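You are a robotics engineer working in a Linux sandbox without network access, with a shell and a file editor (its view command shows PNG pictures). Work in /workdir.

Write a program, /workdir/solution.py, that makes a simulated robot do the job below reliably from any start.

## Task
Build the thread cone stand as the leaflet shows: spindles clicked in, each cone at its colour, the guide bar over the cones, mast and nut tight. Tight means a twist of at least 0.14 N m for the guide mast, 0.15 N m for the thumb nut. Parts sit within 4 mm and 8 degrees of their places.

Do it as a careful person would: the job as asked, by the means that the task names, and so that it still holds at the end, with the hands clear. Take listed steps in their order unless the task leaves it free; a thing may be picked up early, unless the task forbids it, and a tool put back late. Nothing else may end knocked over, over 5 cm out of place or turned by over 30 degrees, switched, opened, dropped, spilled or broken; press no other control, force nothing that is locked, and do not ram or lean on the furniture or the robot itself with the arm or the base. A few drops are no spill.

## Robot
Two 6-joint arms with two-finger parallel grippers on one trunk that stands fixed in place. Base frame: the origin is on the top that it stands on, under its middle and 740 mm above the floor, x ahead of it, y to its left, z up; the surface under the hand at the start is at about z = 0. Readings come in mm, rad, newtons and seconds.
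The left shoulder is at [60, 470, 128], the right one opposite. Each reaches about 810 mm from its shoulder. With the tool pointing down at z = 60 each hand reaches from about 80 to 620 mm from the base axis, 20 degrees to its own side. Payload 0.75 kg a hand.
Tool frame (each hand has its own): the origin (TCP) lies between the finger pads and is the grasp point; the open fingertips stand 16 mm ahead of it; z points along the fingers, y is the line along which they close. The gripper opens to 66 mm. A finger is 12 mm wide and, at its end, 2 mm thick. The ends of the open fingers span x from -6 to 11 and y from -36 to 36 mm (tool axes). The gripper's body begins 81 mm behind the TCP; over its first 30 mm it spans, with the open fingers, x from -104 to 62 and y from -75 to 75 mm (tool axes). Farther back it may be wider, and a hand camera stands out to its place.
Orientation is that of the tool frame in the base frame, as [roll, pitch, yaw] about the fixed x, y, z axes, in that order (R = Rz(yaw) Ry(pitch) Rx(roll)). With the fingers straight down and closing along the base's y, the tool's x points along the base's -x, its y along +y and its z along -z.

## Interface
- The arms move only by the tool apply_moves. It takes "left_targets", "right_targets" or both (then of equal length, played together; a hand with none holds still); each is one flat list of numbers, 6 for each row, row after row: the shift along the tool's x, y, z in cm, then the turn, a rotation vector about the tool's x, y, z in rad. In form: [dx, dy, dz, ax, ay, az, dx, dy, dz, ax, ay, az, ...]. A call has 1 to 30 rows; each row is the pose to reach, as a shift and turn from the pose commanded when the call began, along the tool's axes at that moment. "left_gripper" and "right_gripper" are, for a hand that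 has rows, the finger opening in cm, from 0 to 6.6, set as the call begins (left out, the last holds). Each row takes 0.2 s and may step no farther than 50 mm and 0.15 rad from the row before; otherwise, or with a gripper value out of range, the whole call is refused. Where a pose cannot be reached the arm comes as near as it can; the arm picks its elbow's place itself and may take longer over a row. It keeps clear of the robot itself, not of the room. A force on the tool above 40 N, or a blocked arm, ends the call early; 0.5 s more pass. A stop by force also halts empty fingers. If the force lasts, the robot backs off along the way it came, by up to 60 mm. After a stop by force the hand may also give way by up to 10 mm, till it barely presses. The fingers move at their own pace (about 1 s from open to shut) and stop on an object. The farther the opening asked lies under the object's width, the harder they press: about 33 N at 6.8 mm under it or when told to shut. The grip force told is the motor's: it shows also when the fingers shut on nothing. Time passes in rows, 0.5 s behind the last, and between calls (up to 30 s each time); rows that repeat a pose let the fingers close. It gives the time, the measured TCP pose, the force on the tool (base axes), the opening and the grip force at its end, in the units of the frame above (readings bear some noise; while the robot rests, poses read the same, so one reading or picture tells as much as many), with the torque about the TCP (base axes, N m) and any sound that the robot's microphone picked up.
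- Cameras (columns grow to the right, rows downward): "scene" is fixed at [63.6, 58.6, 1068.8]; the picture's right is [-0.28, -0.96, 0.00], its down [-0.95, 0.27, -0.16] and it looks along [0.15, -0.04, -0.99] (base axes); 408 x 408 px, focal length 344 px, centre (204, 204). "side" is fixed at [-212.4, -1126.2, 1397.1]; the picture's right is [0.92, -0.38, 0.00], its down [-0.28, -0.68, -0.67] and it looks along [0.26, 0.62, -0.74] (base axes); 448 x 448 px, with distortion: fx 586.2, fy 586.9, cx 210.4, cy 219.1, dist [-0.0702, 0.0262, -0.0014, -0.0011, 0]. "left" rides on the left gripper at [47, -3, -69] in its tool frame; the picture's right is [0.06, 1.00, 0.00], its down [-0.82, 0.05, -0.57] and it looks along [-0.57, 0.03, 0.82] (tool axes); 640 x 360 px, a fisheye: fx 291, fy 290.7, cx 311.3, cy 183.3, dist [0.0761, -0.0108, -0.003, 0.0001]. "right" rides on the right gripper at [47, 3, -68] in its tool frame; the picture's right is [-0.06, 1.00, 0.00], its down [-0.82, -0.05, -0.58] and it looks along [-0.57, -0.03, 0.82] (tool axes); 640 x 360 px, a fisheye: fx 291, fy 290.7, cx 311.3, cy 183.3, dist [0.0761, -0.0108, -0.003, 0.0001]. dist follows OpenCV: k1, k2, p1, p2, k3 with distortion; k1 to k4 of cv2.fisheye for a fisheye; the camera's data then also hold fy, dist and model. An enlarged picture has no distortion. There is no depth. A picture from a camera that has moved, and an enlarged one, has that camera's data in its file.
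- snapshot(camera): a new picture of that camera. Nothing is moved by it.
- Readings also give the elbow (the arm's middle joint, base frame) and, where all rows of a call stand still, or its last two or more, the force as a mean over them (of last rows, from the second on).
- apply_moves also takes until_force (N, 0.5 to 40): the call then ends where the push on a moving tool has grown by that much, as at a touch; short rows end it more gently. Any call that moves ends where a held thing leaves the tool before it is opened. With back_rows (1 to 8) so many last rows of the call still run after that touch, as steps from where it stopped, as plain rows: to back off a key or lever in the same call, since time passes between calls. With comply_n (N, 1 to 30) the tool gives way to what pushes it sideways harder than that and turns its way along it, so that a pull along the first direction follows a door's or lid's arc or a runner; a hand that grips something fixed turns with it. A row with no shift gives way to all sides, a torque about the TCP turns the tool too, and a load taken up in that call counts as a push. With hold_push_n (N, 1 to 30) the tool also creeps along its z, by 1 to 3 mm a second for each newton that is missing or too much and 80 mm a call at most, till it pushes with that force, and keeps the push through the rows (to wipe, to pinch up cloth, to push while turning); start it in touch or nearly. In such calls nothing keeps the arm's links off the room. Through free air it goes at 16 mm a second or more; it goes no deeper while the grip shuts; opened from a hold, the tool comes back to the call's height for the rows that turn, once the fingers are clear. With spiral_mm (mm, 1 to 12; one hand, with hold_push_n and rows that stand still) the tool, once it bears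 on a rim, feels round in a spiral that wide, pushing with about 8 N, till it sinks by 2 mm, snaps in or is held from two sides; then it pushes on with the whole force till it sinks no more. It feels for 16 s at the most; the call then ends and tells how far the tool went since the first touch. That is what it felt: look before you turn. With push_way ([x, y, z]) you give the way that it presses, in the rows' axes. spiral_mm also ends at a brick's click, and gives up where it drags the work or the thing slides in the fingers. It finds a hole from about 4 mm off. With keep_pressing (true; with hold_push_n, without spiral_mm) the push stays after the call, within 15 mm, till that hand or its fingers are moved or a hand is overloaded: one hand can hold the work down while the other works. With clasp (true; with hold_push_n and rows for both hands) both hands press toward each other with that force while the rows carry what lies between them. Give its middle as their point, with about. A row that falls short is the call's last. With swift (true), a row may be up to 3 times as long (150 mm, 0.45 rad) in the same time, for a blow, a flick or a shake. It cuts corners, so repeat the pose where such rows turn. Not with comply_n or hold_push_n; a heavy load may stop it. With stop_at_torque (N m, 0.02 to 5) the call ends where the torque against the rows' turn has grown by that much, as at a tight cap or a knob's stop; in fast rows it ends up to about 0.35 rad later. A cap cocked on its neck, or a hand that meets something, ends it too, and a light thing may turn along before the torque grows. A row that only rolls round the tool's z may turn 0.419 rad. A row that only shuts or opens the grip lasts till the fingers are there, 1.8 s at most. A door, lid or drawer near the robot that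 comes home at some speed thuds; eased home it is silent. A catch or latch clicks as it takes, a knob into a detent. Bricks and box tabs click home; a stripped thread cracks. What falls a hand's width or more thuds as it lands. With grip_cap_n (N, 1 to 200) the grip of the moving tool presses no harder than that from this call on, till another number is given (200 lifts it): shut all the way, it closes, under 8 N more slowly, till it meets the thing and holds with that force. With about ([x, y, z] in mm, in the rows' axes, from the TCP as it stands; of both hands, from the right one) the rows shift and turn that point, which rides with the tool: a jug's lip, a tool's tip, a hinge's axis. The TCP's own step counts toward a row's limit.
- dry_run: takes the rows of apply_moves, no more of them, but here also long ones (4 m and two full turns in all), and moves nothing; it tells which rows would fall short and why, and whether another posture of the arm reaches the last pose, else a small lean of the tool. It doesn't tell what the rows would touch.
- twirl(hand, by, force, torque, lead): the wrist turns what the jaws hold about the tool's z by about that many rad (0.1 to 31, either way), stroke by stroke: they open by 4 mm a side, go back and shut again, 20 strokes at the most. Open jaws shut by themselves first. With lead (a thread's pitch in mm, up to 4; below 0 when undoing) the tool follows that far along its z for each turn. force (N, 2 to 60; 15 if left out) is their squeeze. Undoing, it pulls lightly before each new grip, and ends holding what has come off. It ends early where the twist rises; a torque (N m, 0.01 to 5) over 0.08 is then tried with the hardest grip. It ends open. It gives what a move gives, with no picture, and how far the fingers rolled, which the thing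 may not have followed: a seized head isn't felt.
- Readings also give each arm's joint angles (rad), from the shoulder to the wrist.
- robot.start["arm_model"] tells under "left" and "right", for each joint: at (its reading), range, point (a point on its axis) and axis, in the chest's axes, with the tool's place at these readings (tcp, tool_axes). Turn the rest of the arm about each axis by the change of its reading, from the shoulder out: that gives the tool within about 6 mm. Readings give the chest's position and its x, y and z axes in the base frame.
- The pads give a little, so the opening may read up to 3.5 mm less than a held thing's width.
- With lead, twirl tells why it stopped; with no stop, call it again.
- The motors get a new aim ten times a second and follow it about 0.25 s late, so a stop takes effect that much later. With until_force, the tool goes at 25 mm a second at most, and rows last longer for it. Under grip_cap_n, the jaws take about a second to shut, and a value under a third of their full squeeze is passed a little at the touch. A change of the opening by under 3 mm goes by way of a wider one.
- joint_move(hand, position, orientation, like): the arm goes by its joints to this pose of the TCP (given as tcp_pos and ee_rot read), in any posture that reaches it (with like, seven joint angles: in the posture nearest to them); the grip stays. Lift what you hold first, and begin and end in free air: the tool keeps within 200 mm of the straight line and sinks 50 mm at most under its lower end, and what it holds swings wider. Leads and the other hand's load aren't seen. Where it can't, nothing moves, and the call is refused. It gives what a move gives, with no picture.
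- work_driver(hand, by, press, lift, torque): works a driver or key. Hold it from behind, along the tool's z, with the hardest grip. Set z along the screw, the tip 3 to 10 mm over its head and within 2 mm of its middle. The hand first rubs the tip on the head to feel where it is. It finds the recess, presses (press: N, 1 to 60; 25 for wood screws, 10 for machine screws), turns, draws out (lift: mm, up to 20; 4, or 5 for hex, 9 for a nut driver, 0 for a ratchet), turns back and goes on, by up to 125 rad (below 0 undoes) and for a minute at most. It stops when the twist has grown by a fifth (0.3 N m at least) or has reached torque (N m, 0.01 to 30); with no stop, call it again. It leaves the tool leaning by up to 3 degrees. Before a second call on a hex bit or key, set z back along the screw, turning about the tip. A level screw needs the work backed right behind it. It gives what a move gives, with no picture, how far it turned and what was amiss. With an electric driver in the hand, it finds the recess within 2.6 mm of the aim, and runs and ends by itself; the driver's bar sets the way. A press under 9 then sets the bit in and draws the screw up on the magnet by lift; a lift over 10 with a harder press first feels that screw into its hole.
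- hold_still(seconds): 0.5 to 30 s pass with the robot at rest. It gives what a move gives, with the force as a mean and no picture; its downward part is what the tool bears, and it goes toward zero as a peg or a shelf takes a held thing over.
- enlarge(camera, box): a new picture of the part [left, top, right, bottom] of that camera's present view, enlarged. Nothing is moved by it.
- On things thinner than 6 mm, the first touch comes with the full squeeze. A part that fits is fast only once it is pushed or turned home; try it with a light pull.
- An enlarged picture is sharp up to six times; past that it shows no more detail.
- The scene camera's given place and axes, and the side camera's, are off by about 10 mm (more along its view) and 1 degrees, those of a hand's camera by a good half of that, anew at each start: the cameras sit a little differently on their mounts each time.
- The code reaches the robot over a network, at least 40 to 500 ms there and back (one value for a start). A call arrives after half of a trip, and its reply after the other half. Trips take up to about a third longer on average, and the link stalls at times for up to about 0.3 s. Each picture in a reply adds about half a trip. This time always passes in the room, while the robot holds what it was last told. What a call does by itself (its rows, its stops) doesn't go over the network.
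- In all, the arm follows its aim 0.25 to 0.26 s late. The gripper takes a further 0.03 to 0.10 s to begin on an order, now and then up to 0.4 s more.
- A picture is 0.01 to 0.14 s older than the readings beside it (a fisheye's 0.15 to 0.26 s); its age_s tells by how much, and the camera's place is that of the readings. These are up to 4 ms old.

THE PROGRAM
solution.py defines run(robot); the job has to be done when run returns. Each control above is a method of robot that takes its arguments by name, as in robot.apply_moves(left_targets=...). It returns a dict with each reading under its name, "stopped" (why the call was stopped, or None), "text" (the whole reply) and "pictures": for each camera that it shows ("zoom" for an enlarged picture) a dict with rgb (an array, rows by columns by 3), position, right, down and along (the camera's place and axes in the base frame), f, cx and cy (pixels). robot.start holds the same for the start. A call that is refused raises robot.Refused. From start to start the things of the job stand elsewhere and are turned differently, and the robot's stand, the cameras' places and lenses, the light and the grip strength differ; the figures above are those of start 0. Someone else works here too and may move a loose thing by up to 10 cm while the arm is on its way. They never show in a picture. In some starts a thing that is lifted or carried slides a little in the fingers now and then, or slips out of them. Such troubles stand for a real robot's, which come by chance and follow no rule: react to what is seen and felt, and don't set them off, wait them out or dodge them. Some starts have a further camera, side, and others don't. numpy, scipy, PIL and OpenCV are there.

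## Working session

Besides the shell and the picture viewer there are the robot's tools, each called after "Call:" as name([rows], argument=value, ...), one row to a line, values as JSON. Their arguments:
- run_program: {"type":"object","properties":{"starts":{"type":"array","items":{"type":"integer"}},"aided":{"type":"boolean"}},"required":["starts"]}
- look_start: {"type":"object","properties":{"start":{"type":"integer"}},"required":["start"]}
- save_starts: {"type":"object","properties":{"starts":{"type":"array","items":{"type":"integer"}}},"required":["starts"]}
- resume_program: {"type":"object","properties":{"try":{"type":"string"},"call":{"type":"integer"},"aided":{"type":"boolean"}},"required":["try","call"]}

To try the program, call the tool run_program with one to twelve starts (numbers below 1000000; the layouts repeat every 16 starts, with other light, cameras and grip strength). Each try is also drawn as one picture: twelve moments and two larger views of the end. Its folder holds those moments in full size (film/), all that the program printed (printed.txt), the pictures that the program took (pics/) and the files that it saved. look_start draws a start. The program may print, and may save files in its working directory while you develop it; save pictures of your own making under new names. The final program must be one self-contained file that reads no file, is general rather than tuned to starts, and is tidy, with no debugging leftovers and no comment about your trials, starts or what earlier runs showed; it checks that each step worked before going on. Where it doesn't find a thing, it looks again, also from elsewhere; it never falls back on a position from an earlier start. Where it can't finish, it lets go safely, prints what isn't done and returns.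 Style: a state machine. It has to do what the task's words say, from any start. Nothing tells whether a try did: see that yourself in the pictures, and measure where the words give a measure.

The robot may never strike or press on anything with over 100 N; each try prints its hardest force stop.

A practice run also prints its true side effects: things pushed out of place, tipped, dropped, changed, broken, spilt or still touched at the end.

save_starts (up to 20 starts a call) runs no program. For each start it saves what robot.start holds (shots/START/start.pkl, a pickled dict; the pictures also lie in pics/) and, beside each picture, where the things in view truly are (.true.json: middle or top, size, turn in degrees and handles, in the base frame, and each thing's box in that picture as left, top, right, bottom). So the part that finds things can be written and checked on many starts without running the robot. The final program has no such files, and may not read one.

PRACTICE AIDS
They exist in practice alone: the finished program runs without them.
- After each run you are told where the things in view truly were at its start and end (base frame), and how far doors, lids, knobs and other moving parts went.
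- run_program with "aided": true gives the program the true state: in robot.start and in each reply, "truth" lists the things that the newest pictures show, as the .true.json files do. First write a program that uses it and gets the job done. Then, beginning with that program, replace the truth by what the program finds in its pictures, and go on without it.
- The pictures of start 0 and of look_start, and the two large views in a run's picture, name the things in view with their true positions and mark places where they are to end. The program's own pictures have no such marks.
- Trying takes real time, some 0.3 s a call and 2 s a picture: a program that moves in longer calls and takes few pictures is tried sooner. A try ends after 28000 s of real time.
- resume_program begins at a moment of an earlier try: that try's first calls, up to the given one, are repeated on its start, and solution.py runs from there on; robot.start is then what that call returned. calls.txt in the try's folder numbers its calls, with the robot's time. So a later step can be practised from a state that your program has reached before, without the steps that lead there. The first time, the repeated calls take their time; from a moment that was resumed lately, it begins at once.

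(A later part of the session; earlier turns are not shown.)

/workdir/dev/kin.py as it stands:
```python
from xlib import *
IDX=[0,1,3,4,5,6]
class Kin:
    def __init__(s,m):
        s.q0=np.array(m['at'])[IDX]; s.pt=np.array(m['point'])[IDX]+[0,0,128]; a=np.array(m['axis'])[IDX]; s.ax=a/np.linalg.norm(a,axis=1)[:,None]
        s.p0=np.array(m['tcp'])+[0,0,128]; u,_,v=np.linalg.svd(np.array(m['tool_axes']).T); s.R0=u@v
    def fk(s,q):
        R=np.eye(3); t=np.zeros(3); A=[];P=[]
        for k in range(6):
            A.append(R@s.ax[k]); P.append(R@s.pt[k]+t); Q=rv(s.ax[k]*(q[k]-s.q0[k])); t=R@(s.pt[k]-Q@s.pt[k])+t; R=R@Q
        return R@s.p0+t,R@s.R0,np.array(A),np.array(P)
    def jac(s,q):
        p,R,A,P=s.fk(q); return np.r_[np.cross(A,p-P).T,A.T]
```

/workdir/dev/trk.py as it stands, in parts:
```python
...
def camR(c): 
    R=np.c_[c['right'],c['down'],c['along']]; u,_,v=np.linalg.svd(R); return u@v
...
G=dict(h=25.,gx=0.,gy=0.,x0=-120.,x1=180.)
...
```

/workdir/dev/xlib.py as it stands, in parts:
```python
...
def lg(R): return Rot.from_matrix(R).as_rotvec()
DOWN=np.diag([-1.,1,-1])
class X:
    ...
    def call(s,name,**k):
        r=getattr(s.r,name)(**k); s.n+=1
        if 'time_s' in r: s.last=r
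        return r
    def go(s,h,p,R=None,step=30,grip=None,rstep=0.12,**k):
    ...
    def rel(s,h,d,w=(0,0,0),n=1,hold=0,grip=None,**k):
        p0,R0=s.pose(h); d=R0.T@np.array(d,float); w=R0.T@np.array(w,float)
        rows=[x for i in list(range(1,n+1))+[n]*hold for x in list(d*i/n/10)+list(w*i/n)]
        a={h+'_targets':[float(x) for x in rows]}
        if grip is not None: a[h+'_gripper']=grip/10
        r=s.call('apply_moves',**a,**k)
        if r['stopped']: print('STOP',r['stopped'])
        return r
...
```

```bash
cd /workdir/dev; cat > v13.py <<'E'
from trk3 import *
from kin import *
D=pickle.load(open('/workdir/tmp/res3.pkl','rb'))
def feats(K,q):
    p,R,A,P=K.fk(q); J=np.r_[np.cross(A,p-P).T,A.T]
    # gravity torques: masses at upper arm, forearm, hand
    pts=[((P[1]+P[2])/2,.8,2),((P[2]+P[4])/2,.7,3),(P[4]+R[:,2]*95-R[:,0]*15,.75,6)]
    tau=np.zeros(6)
    for c,m,n in pts: tau[:n]+=(np.cross(c-P[:n],[0,0,-9.81*m])*A[:n]).sum(1)/1000
    return p,R,J,tau
def skew(v): return np.array([[0,-v[2],v[1]],[v[2],0,-v[0]],[-v[1],v[0],0]])
for variant in ('off','off+grav','off+grav+base','off+grav+base+gain','+sign'):
  print(variant)
  for (st,h),V in D.items():
    K=Kin(pickle.load(open(f'/workdir/runs/006_start{st}/log.pkl','rb'))['start']['arm_model'][h])
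    AA=[];bb=[];W=[]
    for e,c,I in V:
        if len(I['i'])<40: continue
        q=np.array(e['read'][h+'_joint angles'])[IDX]; p,R,J,tau=feats(K,q); cp=e['pic']['position']
        w=lg(camR(c)@camR(e['pic']).T); dp=c['position']-cp
        Jc=J.copy(); Jc[:3]+=np.cross(J[3:].T,cp-p).T
        cols=[Jc*.03,np.r_[R,np.zeros((3,3))]*5,np.r_[np.zeros((3,3)),R]*.01]
        if 'grav' in variant or 'sign' in variant: cols.append((Jc*tau)[:,1:5]*.01)
        if 'base' in variant or 'sign' in variant: cols+= [np.r_[np.eye(3),np.zeros((3,3))]*3,np.r_[-skew(cp-K.pt[1]),np.eye(3)][:,:2]*.01]
        if 'gain' in variant: cols.append(Jc*(q-[1,.4,1.2,0,1.4,1])*.01)
        if 'sign' in variant: cols.append((Jc*np.tanh(tau/.05))[:,3:5]*.01)
        AA.append(np.hstack(cols)); bb.append(np.r_[dp,w])
    s=np.tile([1/.3]*3+[1/.001]*3,len(AA)); A=np.vstack(AA); b=np.concatenate(bb)
    x=np.linalg.solve((A*s[:,None]**2).T@A+np.eye(A.shape[1]),(A*s[:,None]**2).T@b); r=(b-A@x).reshape(-1,6)
    print(' ',st,h,'rms',r[:,:3].std(0),np.degrees(r[:,3:].std(0)),'off',np.degrees(x[:6]*.03).round(1),'cam',(x[6:9]*5).round(1),np.degrees(x[9:12]*.01).round(1),x[12:].round(1))
E
time python3 v13.py
```

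```text
off
  8 right rms [0.23 0.25 0.26] [0.03 0.06 0.04] off [-0.2 -0.1  0.1  1.4 -0.7 -3.3] cam [-0.1  5.3  2.5] [-0.1 -0.1 -0.4] []
  8 left rms [0.49 0.55 0.57] [0.09 0.09 0.09] off [-0.2  1.3 -1.5 -1.4  2.5 -2.3] cam [ 3.5  0.8 -7.9] [-0.2  0.2  0.2] []
  4 right rms [0.7  1.08 0.93] [0.17 0.14 0.17] off [-0.4  1.4 -1.8 -1.8  3.6 -0.3] cam [ 8.6 -1.5 -2. ] [-0.5  0.6 -0.3] []
  4 left rms [0.6  0.36 0.64] [0.13 0.11 0.12] off [-0.1  0.5 -1.  -1.   1.6 -4.8] cam [-6.2 -1.9  9.6] [-0.9  0.5  0.6] []
  10 right rms [0.53 0.45 0.38] [0.19 0.23 0.05] off [ 1.  -0.6  0.8  0.8 -2.9  2. ] cam [-5.8 -0.8 -0.8] [-0.  -0.1  0.1] []
  10 left rms [0.32 0.36 0.44] [0.13 0.14 0.07] off [ 1.9  0.1  0.3 -3.9 -1.9 -3.3] cam [11.8  1.  -8.6] [-0.2 -0.6  0.3] []
off+grav
  8 right rms [0.2  0.24 0.21] [0.03 0.06 0.04] off [-0.2 -0.2  0.8  1.4 -0.7 -3.3] cam [0.  5.3 2.4] [-0.1 -0.  -0.4] [ 0.  -0.4  0.1 -0.1]
  8 left rms [0.49 0.6  0.24] [0.09 0.09 0.06] off [-0.2  2.1 -0.9 -1.4  2.4 -2.3] cam [ 3.7  0.8 -8.4] [-0.2  0.2  0.2] [-0.2 -0.3 -0.9 -1. ]
  4 right rms [0.71 1.14 0.53] [0.18 0.15 0.13] off [-0.4  2.3 -0.1 -1.8  3.5 -0.2] cam [ 8.6 -1.6 -2.5] [-0.5  0.6 -0.3] [-0.2 -0.9 -0.9 -0.5]
  4 left rms [0.61 0.34 0.41] [0.13 0.11 0.1 ] off [-0.1  1.2 -1.5 -1.   1.5 -4.9] cam [-6.1 -2.   9. ] [-0.9  0.6  0.6] [-0.2  0.3 -0.7 -1.4]
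  10 right rms [0.5  0.45 0.26] [0.2  0.22 0.05] off [ 1.  -0.8  1.5  0.7 -2.9  2. ] cam [-5.7 -0.8 -0.8] [-0.  -0.1  0.1] [ 0.1 -0.4  0.1 -0.1]
  10 left rms [0.3  0.35 0.45] [0.11 0.14 0.06] off [ 1.9 -0.1 -0.2 -3.8 -1.9 -3.3] cam [11.8  1.1 -8.6] [-0.2 -0.6  0.3] [ 0.   0.2 -0.6  0.3]
off+grav+base
  8 right rms [0.12 0.16 0.18] [0.03 0.03 0.04] off [-0.4  0.1  0.4  1.4 -0.5 -3.5] cam [-0.1  5.3  1.4] [-0.1 -0.  -0.4] [-0.  -0.4 -0.2 -0.2 -0.7 -0.1 -0.4 -0.1  0.1]
  8 left rms [0.27 0.45 0.27] [0.04 0.04 0.05] off [ 0.3  0.7 -0.5 -1.4  2.5 -1.9] cam [ 3.8  0.8 -7.3] [-0.2  0.2  0.2] [-0.1 -0.2 -1.1 -0.5  1.6 -0.  -0.4  0.8  0.4]
  4 right rms [0.6  0.96 0.54] [0.09 0.04 0.1 ] off [ 0.5  0.6 -0.7 -2.   3.9  0.3] cam [ 9.2 -1.4 -4. ] [-0.5  0.5 -0.1] [-0.2 -0.7 -1.9 -0.4  2.3 -0.9 -1.  -2.5  1.7]
  4 left rms [0.23 0.22 0.25] [0.03 0.04 0.04] off [ 0.3  0.3 -0.8 -1.6  1.5 -4.4] cam [-5.9 -2.1 10. ] [-0.9  0.5  0.6] [-0.1  0.2 -0.1 -0.7  0.7 -0.6 -0.1 -0.6  0.9]
  10 right rms [0.17 0.13 0.19] [0.03 0.04 0.04] off [-0.2  0.2  0.7  0.7 -2.9  0.9] cam [-6.4 -0.9 -1.3] [-0.1  0.1  0.1] [ 0.  -0.3 -0.2 -0.5 -3.1  0.3 -0.   0.4 -0.2]
  10 left rms [0.31 0.24 0.33] [0.03 0.03 0.03] off [ 1.3 -0.1  0.3 -3.6 -1.9 -3.8] cam [11.7  1.1 -9.8] [-0.2 -0.5  0.4] [ 0.  -0.  -0.5 -0.4 -1.7 -0.7 -0.7  0.1 -0.4]
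off+grav+base+gain
  8 right rms [0.12 0.17 0.18] [0.03 0.03 0.03] off [-0.4 -0.   0.7  1.4 -0.6 -3.5] cam [-0.1  5.3  1.5] [-0.1 -0.  -0.4] [ 0.  -0.5 -0.1  0.2 -0.7 -0.1 -0.3  0.   0.  -0.  -0.3  0.1 -0.   0.2 -0. ]
  8 left rms [0.26 0.39 0.3 ] [0.03 0.04 0.04] off [ 0.3  1.4 -0.8 -1.4  2.5 -1.9] cam [ 3.7  0.7 -6.7] [-0.2  0.1  0.2] [-0.2 -0.1 -0.6 -0.2  1.5  0.2 -0.   0.8  0.4 -0.1  1.   0.5  0.3  0.4  0. ]
  4 right rms [0.54 0.78 0.6 ] [0.09 0.05 0.08] off [ 0.5  2.  -0.1 -2.1  3.9  0.3] cam [ 9.1 -1.3 -3.2] [-0.5  0.5 -0.1] [-0.5 -1.1 -1.   0.4  2.2 -1.1 -0.4 -2.3  1.6 -0.4  2.1  1.4  0.4  0.9 -0.1]
  4 left rms [0.22 0.21 0.26] [0.03 0.03 0.04] off [ 0.3  0.6 -0.7 -1.6  1.5 -4.4] cam [-5.9 -2.   9.8] [-0.9  0.5  0.6] [-0.2  0.2 -0.2 -0.6  0.7 -0.6 -0.1 -0.7  0.8 -0.1  0.2 -0.1 -0.  -0.   0. ]
  10 right rms [0.17 0.13 0.16] [0.03 0.03 0.04] off [-0.2  0.4  1.1  0.7 -2.9  0.9] cam [-6.5 -1.  -1.7] [-0.1  0.1  0.1] [-0.1 -0.4  0.1 -0.2 -3.2  0.3 -0.1  0.3 -0.1 -0.4  0.  -0.2  0.2  0.  -0. ]
  10 left rms [0.31 0.21 0.3 ] [0.03 0.03 0.03] off [ 1.3  0.8 -0.1 -3.7 -2.  -3.8] cam [ 11.6   1.1 -10. ] [-0.2 -0.5  0.4] [-0.1  0.2 -0.  -0.3 -1.8 -0.5 -0.4 -0.2 -0.4 -0.5  0.7  0.2  0.2  0.2  0. ]
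+sign
  8 right rms [0.12 0.16 0.19] [0.03 0.03 0.04] off [-0.4  0.1  0.4  1.4 -0.5 -3.5] cam [-0.1  5.3  1.4] [-0.1 -0.  -0.4] [-0.  -0.4 -0.2 -0.2 -0.7 -0.1 -0.4 -0.1  0.1 -0.  -0. ]
  8 left rms [0.26 0.44 0.27] [0.04 0.04 0.05] off [ 0.3  0.7 -0.6 -1.4  2.5 -1.9] cam [ 3.8  0.7 -7.3] [-0.2  0.2  0.2] [-0.1 -0.2 -1.3 -0.5  1.6  0.  -0.4  0.9  0.5  0.  -0. ]
  4 right rms [0.58 0.95 0.53] [0.09 0.04 0.1 ] off [ 0.5  0.4 -0.7 -2.1  3.9  0.3] cam [ 9.2 -1.4 -4.1] [-0.5  0.5 -0.1] [-0.2 -0.7 -2.5 -0.3  2.4 -0.9 -1.  -2.9  1.8  0.2 -0. ]
  4 left rms [0.23 0.22 0.25] [0.03 0.04 0.04] off [ 0.3  0.3 -0.9 -1.6  1.5 -4.4] cam [-5.9 -2.1 10. ] [-0.9  0.5  0.6] [-0.1  0.2 -0.2 -0.6  0.7 -0.6 -0.1 -0.6  0.9  0.  -0. ]
  10 right rms [0.16 0.12 0.19] [0.03 0.04 0.04] off [-0.2  0.2  0.7  0.7 -2.9  0.9] cam [-6.4 -0.9 -1.3] [-0.1  0.1  0.1] [ 0.  -0.3 -0.2 -0.4 -3.1  0.3 -0.   0.4 -0.2 -0.  -0. ]
  10 left rms [0.3  0.25 0.33] [0.03 0.03 0.03] off [ 1.3 -0.1  0.3 -3.7 -1.9 -3.8] cam [11.6  1.1 -9.8] [-0.2 -0.5  0.4] [ 0.  -0.  -0.5 -0.6 -1.7 -0.7 -0.7  0.1 -0.3  0.   0.1]
real	0m1.476s
user	0m1.006s
sys	0m0.656s
```

```bash
cd /workdir
cd dev; cat > kin2.py <<'E'
SGN={'right':np.ones(6),'left':np.array([-1,1,1,-1,1,-1.])}
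SH={'right':np.array([60,-470,128.]),'left':np.array([60,470,128.])}
def Rz(a): c,s=np.cos(a),np.sin(a); return np.array([[c,-s,0],[s,c,0],[0,0,1]])
def Ry(a): c,s=np.cos(a),np.sin(a); return np.array([[c,0,s],[0,1,0],[-s,0,c]])
def fk(h,q,jac=False):
    A=Rz(q[0]); E=SH[h]+A@Ry(q[1])@[60,0,300]; F=A@Ry(q[1]+q[2]); W=E+F[:,2]*300; G=F@Rz(q[3]); R=G@Ry(q[4])@Rz(q[5]); p=W+R[:,2]*199.8
    if not jac: return p,R
    ax=np.array([[0,0,1],A[:,1],A[:,1],F[:,2],G[:,1],R[:,2]]); pt=np.array([SH[h],SH[h],E,W,W,W])
    return np.r_[np.cross(ax,p-pt).T,ax.T]
def ik(h,p,R):
    w=p-R[:,2]*199.8-SH[h]; q1=np.arctan2(w[1],w[0]); r=np.hypot(w[0],w[1]); a=np.hypot(60,300); d=np.hypot(r,w[2]); o=np.arctan2(60,300)
    e=np.arccos(np.clip((d*d-a*a-9e4)/(600*a),-1,1)); q2=np.arctan2(r,w[2])-np.arctan2(300*np.sin(e),a+300*np.cos(e))-o; q3=e+o
    M=(Rz(q1)@Ry(q2+q3)).T@R
    return np.array([q1,q2,q3,np.arctan2(M[1,2],M[0,2]),np.arccos(M[2,2]),np.arctan2(M[2,1],-M[2,0])])
def qread(r,h): return np.array(r[h+'_joint angles'])[[0,1,3,4,5,6]]*SGN[h]
E
cat > e4.py <<'E'
def run(robot):
    x=X(robot); out=[]
    x.go('left',[250,520,300],DOWN); x.go('right',[290,-100,300],DOWN); x.go('right',[250,-500,300],DOWN)
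    for h,P in (('right',[300,-120,200]),('left',[300,80,200]),('right',[280,-300,230])):
        P=np.array(P,float); x.go(h,P+[0,0,60],DOWN)
        r=x.call('joint_move',hand=h,position=P.tolist(),orientation=[np.pi,0,np.pi]); print(r['text'][:200])
        p,R=P,DOWN; q0=ik(h,p,R); out.append((h,'jm',q0,qread(r,h),r))
        def goq(q,hold=2,tag=''):
            nonlocal p,R
            p1,R1=fk(h,q); row=[float(v) for v in np.r_[R.T@(p1-p)/10,lg(R.T@R1)]]
            r=x.call('apply_moves',**{h+'_targets':row*(1+hold)}); p,R=p1,R1; out.append((h,tag,q,qread(r,h),r))
        for j in range(6):
            for d in (.02,.04,.05,.04,.03,.02,.01,0,-.02,-.04,-.03,-.02,-.01,0):
                q=q0.copy(); q[j]+=d; goq(q,tag=j)
        for i in range(3): r=x.call('hold_still',seconds=2); out.append((h,'hold',q0,qread(r,h),r))
        x.go(h,[250,520 if h=='left' else -500,300],DOWN)
    pickle.dump(out,open('fr.pkl','wb'))
E
cat xlib.py kin2.py e4.py > ../solution.py
```

```text
(no output)
```

Call:
run_program(starts=[8,26])

```text
start 8: the program ran to its end; ended at 367 s after 273 calls; force stops 0; side effects: none; picture: runs/007_start8/film.png
truly, at the start (base frame, mm): cone adapter middle [192.0, 242.0, 22.0], turned 37.0 degrees; cone adapter middle [120.0, 32.0, 17.0], turned -35.0 degrees; cone adapter middle [456.0, 225.0, 26.0], turned 64.0 degrees; cone adapter middle [322.0, 237.0, 26.0], turned 7.0 degrees; overlocker cone middle [308.0, -424.0, 50.0], turned -70.0 degrees; overlocker cone middle [356.0, -339.0, 50.0], turned -69.0 degrees; overlocker cone middle [240.0, -272.0, 50.0], turned -136.0 degrees; overlocker cone middle [350.0, -265.0, 50.0], turned -90.0 degrees; thread guide bar middle [455.0, -50.0, 24.0], turned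 -90.0 degrees; steel spindle middle [260.0, 312.0, 53.0], turned -90.0 degrees; steel spindle middle [260.0, 267.0, 53.0], turned -90.0 degrees; steel spindle middle [260.0, 222.0, 53.0], turned -90.0 degrees; steel spindle middle [260.0, 177.0, 53.0], turned -90.0 degrees; guide mast middle [440.0, 150.0, 93.0], turned -90.0 degrees; thumb nut middle [469.0, -238.0, 17.0], turned 47.0 degrees; red top middle [476.0, 468.0, 32.0], its own corners (two of the hem, then the upper outer ends) [[480.0, 389.0, 1.0], [472.0, 461.0, 1.0], [574.0, 517.0, 1.0], [399.0, 413.0, 1.0]], the middle of its top edge [498.0, 552.0, 5.0], 21% lying open
truly, at the end (base frame, mm): cone adapter middle [192.0, 242.0, 22.0], turned 37.0 degrees; cone adapter middle [120.0, 32.0, 17.0], turned -35.0 degrees; cone adapter middle [456.0, 225.0, 26.0], turned 64.0 degrees; cone adapter middle [322.0, 237.0, 26.0], turned 7.0 degrees; overlocker cone middle [308.0, -424.0, 50.0], turned -70.0 degrees; overlocker cone middle [356.0, -339.0, 50.0], turned -69.0 degrees; overlocker cone middle [240.0, -272.0, 50.0], turned -136.0 degrees; overlocker cone middle [350.0, -265.0, 50.0], turned -90.0 degrees; thread guide bar middle [455.0, -50.0, 24.0], turned -90.0 degrees; steel spindle middle [260.0, 312.0, 53.0], turned -90.0 degrees; steel spindle middle [260.0, 267.0, 53.0], turned -90.0 degrees; steel spindle middle [260.0, 222.0, 53.0], turned -90.0 degrees; steel spindle middle [260.0, 177.0, 53.0], turned -90.0 degrees; guide mast middle [440.0, 150.0, 93.0], turned -90.0 degrees; thumb nut middle [469.0, -238.0, 17.0], turned 47.0 degrees; red top middle [476.0, 468.0, 32.0], its own corners (two of the hem, then the upper outer ends) [[480.0, 389.0, 1.0], [472.0, 461.0, 1.0], [574.0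, 517.0, 1.0], [399.0, 413.0, 1.0]], the middle of its top edge [498.0, 552.0, 5.0], 21% lying open
time_s: 14.6
left_tcp_pos: [251.7, 521.5, 297.0]
left_ee_rot: [-3.126, -0.004, -3.14]
left_wrist_force: [0.8, 0.8, 0.3]
left_ft_torque: [0.0, -0.04, 0.02]
left_width: 66.1
left_finger_force: 0.1
left_
time_s: 134.5
left_tcp_pos: [300.5, 78.2, 187.0]
left_ee_rot: [3.114, -0.014, 3.138]
left_wrist_force: [3.7, -5.4, 2.3]
left_ft_torque: [0.13, 0.03, -0.02]
left_width: 66.1
left_finger_force: 0.1
left
time_s: 253.2
left_tcp_pos: [252.3, 523.5, 298.1]
left_ee_rot: [-3.124, -0.003, 3.138]
left_wrist_force: [-1.2, -1.1, -3.1]
left_ft_torque: [0.09, -0.14, 0.0]
left_width: 66.1
left_finger_force: 0.0
l

start 26: the program ran to its end; ended at 421 s after 273 calls; force stops 0; side effects: none; picture: runs/007_start26/film.png
truly, at the start (base frame, mm): cone adapter middle [360.0, 287.0, 26.0], turned 116.0 degrees; cone adapter middle [316.0, 116.0, 26.0], turned 85.0 degrees; cone adapter middle [161.0, 198.0, 26.0], turned -62.0 degrees; cone adapter middle [161.0, 295.0, 26.0], turned -136.0 degrees; overlocker cone middle [200.0, -441.0, 50.0], turned -104.0 degrees; overlocker cone middle [286.0, -469.0, 50.0], turned -56.0 degrees; overlocker cone middle [178.0, -310.0, 50.0], turned 171.0 degrees; overlocker cone middle [315.0, -296.0, 50.0], turned 149.0 degrees; thread guide bar middle [405.0, -100.0, 24.0], turned -90.0 degrees; steel spindle middle [210.0, 262.0, 53.0], turned -90.0 degrees; steel spindle middle [210.0, 217.0, 53.0], turned -90.0 degrees; steel spindle middle [210.0, 172.0, 53.0], turned -90.0 degrees; steel spindle middle [210.0, 127.0, 53.0], turned -90.0 degrees; guide mast middle [390.0, 100.0, 93.0], turned -90.0 degrees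; thumb nut middle [362.0, -233.0, 17.0], turned -70.0 degrees; cone stand base middle [270.0, -90.0, 23.0], turned -90.0 degrees
truly, at the end (base frame, mm): cone adapter middle [360.0, 287.0, 26.0], turned 116.0 degrees; cone adapter middle [316.0, 116.0, 26.0], turned 85.0 degrees; cone adapter middle [161.0, 198.0, 26.0], turned -62.0 degrees; cone adapter middle [161.0, 295.0, 26.0], turned -136.0 degrees; overlocker cone middle [200.0, -441.0, 50.0], turned -104.0 degrees; overlocker cone middle [286.0, -469.0, 50.0], turned -56.0 degrees; overlocker cone middle [178.0, -310.0, 50.0], turned 171.0 degrees; overlocker cone middle [315.0, -296.0, 50.0], turned 149.0 degrees; thread guide bar middle [405.0, -100.0, 24.0], turned -90.0 degrees; steel spindle middle [210.0, 262.0, 53.0], turned -90.0 degrees; steel spindle middle [210.0, 217.0, 53.0], turned -90.0 degrees; steel spindle middle [210.0, 172.0, 53.0], turned -90.0 degrees; steel spindle middle [210.0, 127.0, 53.0], turned -90.0 degrees; guide mast middle [390.0, 100.0, 93.0], turned -90.0 degrees; thumb nut middle [362.0, -233.0, 17.0], turned -70.0 degrees; red top middle [426.0, 418.0, 32.0], its own corners (two of the hem, then the upper outer ends) [[430.0, 339.0, 1.0], [422.0, 411.0, 1.0], [524.0, 467.0, 1.0], [349.0, 363.0, 1.0]], the middle of its top edge [448.0, 502.0, 5.0], 21% lying open
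time_s: 13.0
left_tcp_pos: [250.1, 521.3, 297.9]
left_ee_rot: [-3.129, -0.005, -3.138]
left_wrist_force: [2.4, 0.5, 1.1]
left_ft_torque: [0.02, -0.08, 0.03]
left_width: 66.1
left_finger_force: 0.0
lef
time_s: 151.3
left_tcp_pos: [300.1, 77.7, 181.1]
left_ee_rot: [3.105, -0.021, 3.141]
left_wrist_force: [4.7, -7.3, 2.1]
left_ft_torque: [0.14, 0.05, 0.01]
left_width: 66.1
left_finger_force: 0.1
left_
time_s: 288.8
left_tcp_pos: [249.1, 520.3, 297.3]
left_ee_rot: [-3.124, -0.007, 3.141]
left_wrist_force: [-0.8, -0.3, -1.2]
left_ft_torque: [0.05, -0.12, 0.01]
left_width: 66.1
left_finger_force: 0.0
```

```bash
cd /workdir/dev; cat > v14.py <<'E'
from xlib import *
exec(open('kin2.py').read())
np.set_printoptions(linewidth=220,precision=1,suppress=True)
for st in (8,26):
  O=pickle.load(open(f'/workdir/runs/007_start{st}/fr.pkl','rb'))
  for b in range(0,len(O),88):
    o=O[b:b+88]; h=o[0][0]; print(st,h,o[0][2].round(2).tolist(),'jm err',(o[0][3]-o[0][2])*1000,'hold',[(k[3]-k[2])*1000 for k in o[-1:]])
    for j in range(6):
        s=[k for k in o if k[1]==j]; e=np.array([k[2][j]-k[3][j] for k in s])*1000
        tau=np.array([fk(h,k[3],True).T@np.r_[np.array(k[4].get(h+'_mean force',k[4][h+'_wrist_force']))/1000,k[4][h+'_ft_torque']] for k in s])[:,j]
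        a=np.polyfit(e/1000,tau,1)
        print('  j',j,'cmd-q',e.round().astype(int),'kp %.1f t0 %.2f res %.2f'%(-a[0],a[1],np.std(tau-np.polyval(a,e/1000))))
E
python3 v14.py
```

```text
8 right [0.97, 0.22, 1.37, 0.0, 1.55, 0.97] jm err [ 4.3  7.4 -6.7 -2.   7.8  0.3] hold [array([-0.7, 17.4,  7.3, -2. , -4.2, -6.7])]
  j 0 cmd-q [ 4  5  1 -1 -2  0 -3 -2  1 -2  3  4  4  3] kp 39.4 t0 0.00 res 0.08
  j 1 cmd-q [ -9  -9  -4 -16 -26 -34 -44 -49 -42 -43 -33 -23 -13  -8] kp 18.2 t0 -0.39 res 0.26
  j 2 cmd-q [ -3   5   1  -9  -9 -12 -10 -13  -6 -11   1   6   5   7] kp 133.6 t0 0.23 res 0.53
  j 3 cmd-q [ 4  0  5 -4 -3 -4 -4 -5 -4 -3  1  4  4  3] kp 7.7 t0 -0.00 res 0.03
  j 4 cmd-q [ 5  2 10  0 -1 -8 -7 -7 -7 -8  5  7  1  7] kp 68.3 t0 0.20 res 0.15
  j 5 cmd-q [ 4  6  6 -2  0 -8 -8 -6 -5 -4  6  1  5  8] kp 2.3 t0 0.00 res 0.03
8 left [-1.02, 0.35, 1.19, 0.0, 1.6, -1.02] jm err [-1.9 31.4 -3.2  2.   3.3  3.1] hold [array([ 1.1, 19.4,  6.8, -0. , -6.7, -5.9])]
  j 0 cmd-q [ 1  2  0 -3 -5 -2 -5 -5 -4 -3  0 -2 -1  0] kp 50.5 t0 -0.10 res 0.07
  j 1 cmd-q [ -8  -1  -4 -15 -25 -34 -42 -47 -42 -45 -33 -23 -13  -8] kp 23.0 t0 -0.46 res 0.27
  j 2 cmd-q [  4   5   8  -2  -7 -11 -11 -11 -11 -12  -2  -1   7   5] kp 185.6 t0 0.14 res 0.87
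  j 3 cmd-q [ 3  3  3 -4 -5 -4 -6  0 -1  2  5  3  6  5] kp 8.8 t0 0.01 res 0.03
  j 4 cmd-q [  8   7  12   0  -3  -6 -13  -7  -4  -2  10  10  11   2] kp 63.3 t0 0.26 res 0.34
  j 5 cmd-q [ 1  0  5 -5 -8 -2 -9 -3 -9 -3  0  1  6  6] kp 0.4 t0 -0.00 res 0.02
8 right [0.66, -0.27, 1.85, 0.0, 1.56, 0.66] jm err [ 5.1 18.2 -4.2 -3.   7.4  3.1] hold [array([-3.9,  7.2,  7.8,  0. , -4.6, -4.9])]
  j 0 cmd-q [  3   2  -2  -4  -5   1  -4  -2 -10  -2  -2   3  -1   7] kp 17.4 t0 -0.02 res 0.08
  j 1 cmd-q [ -1   1   1  -9 -19 -29 -36 -30 -29 -31 -21 -11  -5   0] kp 27.3 t0 -0.32 res 0.14
  j 2 cmd-q [  0   1   2  -8  -7 -12  -8 -13 -10 -11  -1   4   0   1] kp 157.1 t0 -0.30 res 0.31
  j 3 cmd-q [ 3  2  6  0 -5 -6  0 -5 -1 -3  1  1  0  0] kp 13.0 t0 -0.00 res 0.05
  j 4 cmd-q [ 6  5 10 -2 -2 -1 -1  0 -1 -2  1  4  7  7] kp 35.7 t0 0.10 res 0.09
  j 5 cmd-q [ 6  7 12  2 -3  1 -4  2 -4  0  5 10  9  5] kp 1.5 t0 -0.00 res 0.02
26 right [0.97, 0.22, 1.37, 0.0, 1.55, 0.97] jm err [ 2.3 12.4 -4.7 -2.   4.8  4.3] hold [array([-0.7, 17.4,  6.3,  2. , -2.2, -7.7])]
  j 0 cmd-q [ 0  3  2 -1  0  0  1  0 -1  0  5  4  5  5] kp 18.8 t0 0.02 res 0.11
  j 1 cmd-q [ -9  -9  -7 -19 -29 -37 -44 -45 -37 -38 -28 -18  -8  -7] kp 22.8 t0 -0.24 res 0.32
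  j 2 cmd-q [  4   1   3  -7  -7 -13  -8 -13  -6 -12  -2   8   7   7] kp 154.1 t0 0.04 res 0.61
  j 3 cmd-q [ 4  5  1 -7 -3 -4 -6 -7 -6 -7 -4  1  4  3] kp 10.7 t0 -0.03 res 0.04
  j 4 cmd-q [ 6  0 10  0  1 -1  0 -1 -7 -5  7  1 10  2] kp 50.9 t0 0.10 res 0.23
  j 5 cmd-q [ 6  5  8 -2 -4  0 -4  3 -3 -2  3  8  4 10] kp 5.0 t0 0.00 res 0.02
26 left [-1.02, 0.35, 1.19, 0.0, 1.6, -1.02] jm err [-3.9 41.4 -0.2  2.   2.3 -1.9] hold [array([ 3.1, 19.4,  1.8, -3. , -1.7,  1.1])]
  j 0 cmd-q [ 5  4  1 -2 -5 -4 -2 -3 -2 -5  2  5  2  2] kp 36.5 t0 -0.00 res 0.09
  j 1 cmd-q [-13  -1  -5 -15 -25 -35 -44 -48 -46 -48 -38 -28 -18  -8] kp 24.1 t0 -0.57 res 0.35
  j 2 cmd-q [ -1  -4  -1 -11  -8 -10 -14 -11  -8 -17  -7   3   6   5] kp 158.4 t0 -0.25 res 0.62
  j 3 cmd-q [ 1  2  1  0  0 -1 -2 -3 -3 -2  1  6  4  2] kp 5.1 t0 0.02 res 0.04
  j 4 cmd-q [ 8  7 -1  2  4  3  0 -5 -8 -2  5 13  4  4] kp 62.5 t0 0.29 res 0.25
  j 5 cmd-q [  3   4  -4  -9  -6  -6 -11  -5 -14 -10   0   1   1   0] kp 2.9 t0 -0.02 res 0.03
26 right [0.66, -0.27, 1.85, 0.0, 1.56, 0.66] jm err [ 2.1 21.2 -4.2 -2.   6.4  2.1] hold [array([ 0.1,  9.2,  5.8,  0. , -2.6, -6.9])]
  j 0 cmd-q [-1  2 -1 -5 -7 -4 -4 -5 -6 -2  3  1  2  2] kp 17.5 t0 -0.03 res 0.06
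  j 1 cmd-q [ -1  -2  -1 -11 -21 -27 -29 -30 -27 -28 -18  -8  -1   0] kp 30.1 t0 -0.33 res 0.10
  j 2 cmd-q [  3   3   2  -8 -11 -12 -10 -11  -7 -15  -3   4   0  -1] kp 166.5 t0 -0.40 res 0.43
  j 3 cmd-q [ 4  3  3 -4 -7 -1 -6 -7 -3 -9  1  1  0  0] kp 16.4 t0 -0.02 res 0.04
  j 4 cmd-q [ 9  7 10  0 -2 -1 -1 -2  1 -7  5  8 11  8] kp 62.4 t0 0.22 res 0.11
  j 5 cmd-q [10  0  5  0 -5 -1  0 -2 -3 -2  5  6  4  7] kp 6.2 t0 0.01 res 0.02
```

```bash
cd /workdir/dev; cat > e5.py <<'E'
def run(robot):
    x=X(robot); out=[]
    x.go('left',[250,520,300],DOWN)
    h='right'; P=np.array([240,-120,200.]); x.go(h,P+[0,0,60],DOWN)
    r=x.call('joint_move',hand=h,position=P.tolist(),orientation=[np.pi,0,np.pi])
    p,R=P,DOWN; q0=ik(h,p,R); qc=q0.copy()
    def goq(q,n=1,hold=2,tag='',**k):
        nonlocal p,R,qc
        rows=[]
        for i in list(range(1,n+1))+[n]*hold:
            p1,R1=fk(h,qc+(q-qc)*i/n); rows+=[float(v) for v in np.r_[R.T@(p1-p)/10,lg(R.T@R1)]]
        r=x.call('apply_moves',**{h+'_targets':rows},**k); p,R,qc=p1,R1,q; out.append((h,tag,q,qread(r,h),r)); return r
    for n,d in ((1,.02),(5,.02),(15,.02),(1,.004),(5,.004)):
        goq(q0-.12*np.array([1,1,-1,1,1,1])*d/.02-.04*np.array([1,1,-1,1,1,1]),8)
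        goq(qc+.05*np.array([1,1,-1,1,1,1]),5)
        for i in range(10): goq(qc+d*np.array([1,1,-1,1,1,1]),n,tag=f'{n}_{d}')
    for i in range(6): goq(qc,1,tag='still')
    # press on the mat
    q=ik(h,np.array([225,-130,120.]),DOWN); goq(q,10,right_gripper=0.3)
    for z in list(range(60,-35,-5))+list(range(-25,60,5)):
        r=goq(ik(h,np.array([225,-130,z]),DOWN),3,3,tag='press')
        if r['stopped']: print(z,r['stopped'],r['text'][:300]); break
        if r['right_wrist_force'][2]>25: break
    goq(q,10,tag='up')
    pickle.dump(out,open('fr.pkl','wb'))
E
cat xlib.py kin2.py e5.py > ../solution.py
cat > v15.py <<'E'
from xlib import *
import sys
exec(open('kin2.py').read())
np.set_printoptions(linewidth=220,precision=1,suppress=True)
O=pickle.load(open(sys.argv[1]+'/fr.pkl','rb'))
for tag in ('1_0.02','5_0.02','15_0.02','1_0.004','5_0.004','still'):
    e=np.array([k[2]-k[3] for k in O if k[1]==tag])*1000; print(tag,e.mean(0),e.std(0),e[:,0])
for k in O:
    if k[1] in('press','up'):
        r=k[4]; F=np.array(r.get('right_mean force',r['right_wrist_force'])); print(round(fk('right',k[2])[0][2]),r['right_tcp_pos'],(k[2]-k[3])*1000,F,fk('right',k[3],True).T@np.r_[F/1000,r['right_ft_torque']])
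E
```

```text
(no output)
```

Call:
run_program(starts=[8])

```text
start 8: the program ran to its end; ended at 169 s after 81 calls; force stops 0; side effects: none; picture: runs/008_start8/film.png
truly, at the start (base frame, mm): cone adapter middle [192.0, 242.0, 22.0], turned 37.0 degrees; cone adapter middle [120.0, 32.0, 17.0], turned -35.0 degrees; cone adapter middle [456.0, 225.0, 26.0], turned 64.0 degrees; cone adapter middle [322.0, 237.0, 26.0], turned 7.0 degrees; overlocker cone middle [308.0, -424.0, 50.0], turned -70.0 degrees; overlocker cone middle [356.0, -339.0, 50.0], turned -69.0 degrees; overlocker cone middle [240.0, -272.0, 50.0], turned -136.0 degrees; overlocker cone middle [350.0, -265.0, 50.0], turned -90.0 degrees; thread guide bar middle [455.0, -50.0, 24.0], turned -90.0 degrees; steel spindle middle [260.0, 312.0, 53.0], turned -90.0 degrees; steel spindle middle [260.0, 267.0, 53.0], turned -90.0 degrees; steel spindle middle [260.0, 222.0, 53.0], turned -90.0 degrees; steel spindle middle [260.0, 177.0, 53.0], turned -90.0 degrees; guide mast middle [440.0, 150.0, 93.0], turned -90.0 degrees; thumb nut middle [469.0, -238.0, 17.0], turned 47.0 degrees; red top middle [476.0, 468.0, 32.0], its own corners (two of the hem, then the upper outer ends) [[480.0, 389.0, 1.0], [472.0, 461.0, 1.0], [574.0, 517.0, 1.0], [399.0, 413.0, 1.0]], the middle of its top edge [498.0, 552.0, 5.0], 21% lying open
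truly, at the end (base frame, mm): cone adapter middle [192.0, 242.0, 22.0], turned 37.0 degrees; cone adapter middle [120.0, 32.0, 17.0], turned -35.0 degrees; cone adapter middle [456.0, 225.0, 26.0], turned 64.0 degrees; cone adapter middle [322.0, 237.0, 26.0], turned 7.0 degrees; overlocker cone middle [308.0, -424.0, 50.0], turned -70.0 degrees; overlocker cone middle [356.0, -339.0, 50.0], turned -69.0 degrees; overlocker cone middle [240.0, -272.0, 50.0], turned -136.0 degrees; overlocker cone middle [350.0, -265.0, 50.0], turned -90.0 degrees; thread guide bar middle [455.0, -50.0, 24.0], turned -90.0 degrees; steel spindle middle [260.0, 312.0, 53.0], turned -90.0 degrees; steel spindle middle [260.0, 267.0, 53.0], turned -90.0 degrees; steel spindle middle [260.0, 222.0, 53.0], turned -90.0 degrees; steel spindle middle [260.0, 177.0, 53.0], turned -90.0 degrees; guide mast middle [440.0, 150.0, 93.0], turned -90.0 degrees; thumb nut middle [469.0, -238.0, 17.0], turned 47.0 degrees; cone stand base middle [320.0, -40.0, 23.0], turned -90.0 degrees
```

```bash
cd /workdir/dev; python3 v15.py $(ls -d ../runs/*_start8 | tail -1)
```

```text
1_0.02 [ 3.7 -3.2 -8.5  2.4  1.2  5.6] [1.8 2.7 3.4 2.  4.  3.1] [0.8 2.8 1.8 2.8 5.8 4.8 1.8 5.8 4.8 5.8]
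5_0.02 [  2.5  -2.  -12.2   1.9   5.    5.3] [2.  2.  2.6 2.9 3.3 3.1] [ 0.8  6.8  0.8  2.8 -0.2  2.8  3.8  0.8  3.8  2.8]
15_0.02 [ 3.1 -3.9 -9.9  3.3  2.5  5.4] [1.3 1.5 1.7 2.  2.1 3.1] [0.8 4.8 1.8 2.8 3.8 2.8 3.8 4.8 1.8 3.8]
1_0.004 [  4.1  -2.4 -11.4   1.9   5.8   5.7] [1.1 1.8 2.3 2.3 2.1 2.3] [3.8 3.8 2.8 4.8 3.8 4.8 2.8 5.8 5.8 2.8]
5_0.004 [  3.8  -1.7 -13.2   1.8   5.9   5.9] [1.1 1.8 2.7 2.6 2.5 2.5] [3.8 3.8 2.8 3.8 3.8 4.8 4.8 1.8 5.8 2.8]
still [  2.8   0.7 -15.5   2.2   8.3   7.8] [0.  0.4 1.  0.4 0.4 0. ] [2.8 2.8 2.8 2.8 2.8 2.8]
60 [224.6, -131.4, 59.5] [ 2.  -1.3 -1.  -3.  -1.1 -0. ] [-0.   0.5  2.2] [ 0.1 -0.7 -0.6  0.1  0.   0. ]
55 [225.0, -131.0, 53.4] [ 2.  -5.   1.1 -3.  -0.6 -0. ] [0.3 0.4 2.6] [-0.  -0.9 -0.7  0.   0.   0. ]
50 [224.9, -131.0, 49.1] [ 2.  -3.4 -1.  -3.  -3.  -0. ] [-0.   0.2  2.6] [ 0.  -0.9 -0.6  0.   0.1  0. ]
45 [224.6, -131.4, 44.1] [ 2.  -1.5 -1.5 -3.  -2.4 -0. ] [ 0.2 -0.   2.7] [-0.1 -0.8 -0.5 -0.   0.2 -0. ]
40 [224.8, -131.2, 38.3] [ 2.  -2.5 -2.2 -3.   1.2 -0. ] [0.1 0.5 2.5] [ 0.1 -0.8 -0.6  0.   0.1 -0. ]
35 [224.8, -131.2, 33.6] [ 2.  -4.2 -0.1 -3.  -1.  -0. ] [0.2 0.4 2.7] [-0.  -0.9 -0.7  0.   0.   0. ]
30 [224.8, -130.9, 28.7] [ 2.  -4.8  0.6 -3.  -1.3 -0. ] [0.2 0.5 2.5] [-0.  -0.9 -0.7  0.1  0.   0. ]
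25 [224.9, -131.2, 24.9] [ 2.  -1.1 -0.9 -3.  -2.5 -0. ] [-0.2  0.1  9.3] [ 0.1 -3.3 -2.   0.   0.2  0. ]
20 [224.7, -130.5, 24.7] [  2.    8.9   4.3  -3.  -13.6  -0. ] [-2.1 -4.2 19.6] [-0.  -6.7 -2.7  0.1  1.2  0.1]
15 [224.7, -130.0, 24.7] [  2.   21.    7.3  -5.  -23.7  -0. ] [-5.  -7.8 31. ] [  0.4 -10.3  -3.6   0.2   2.2   0. ]
120 [223.8, -133.3, 102.3] [  2.  -39.5 -11.1  -2.    7.2  -2. ] [ 0.2  0.6 -3.4] [ 0.   1.1  0.6  0.  -0.3  0. ]
```

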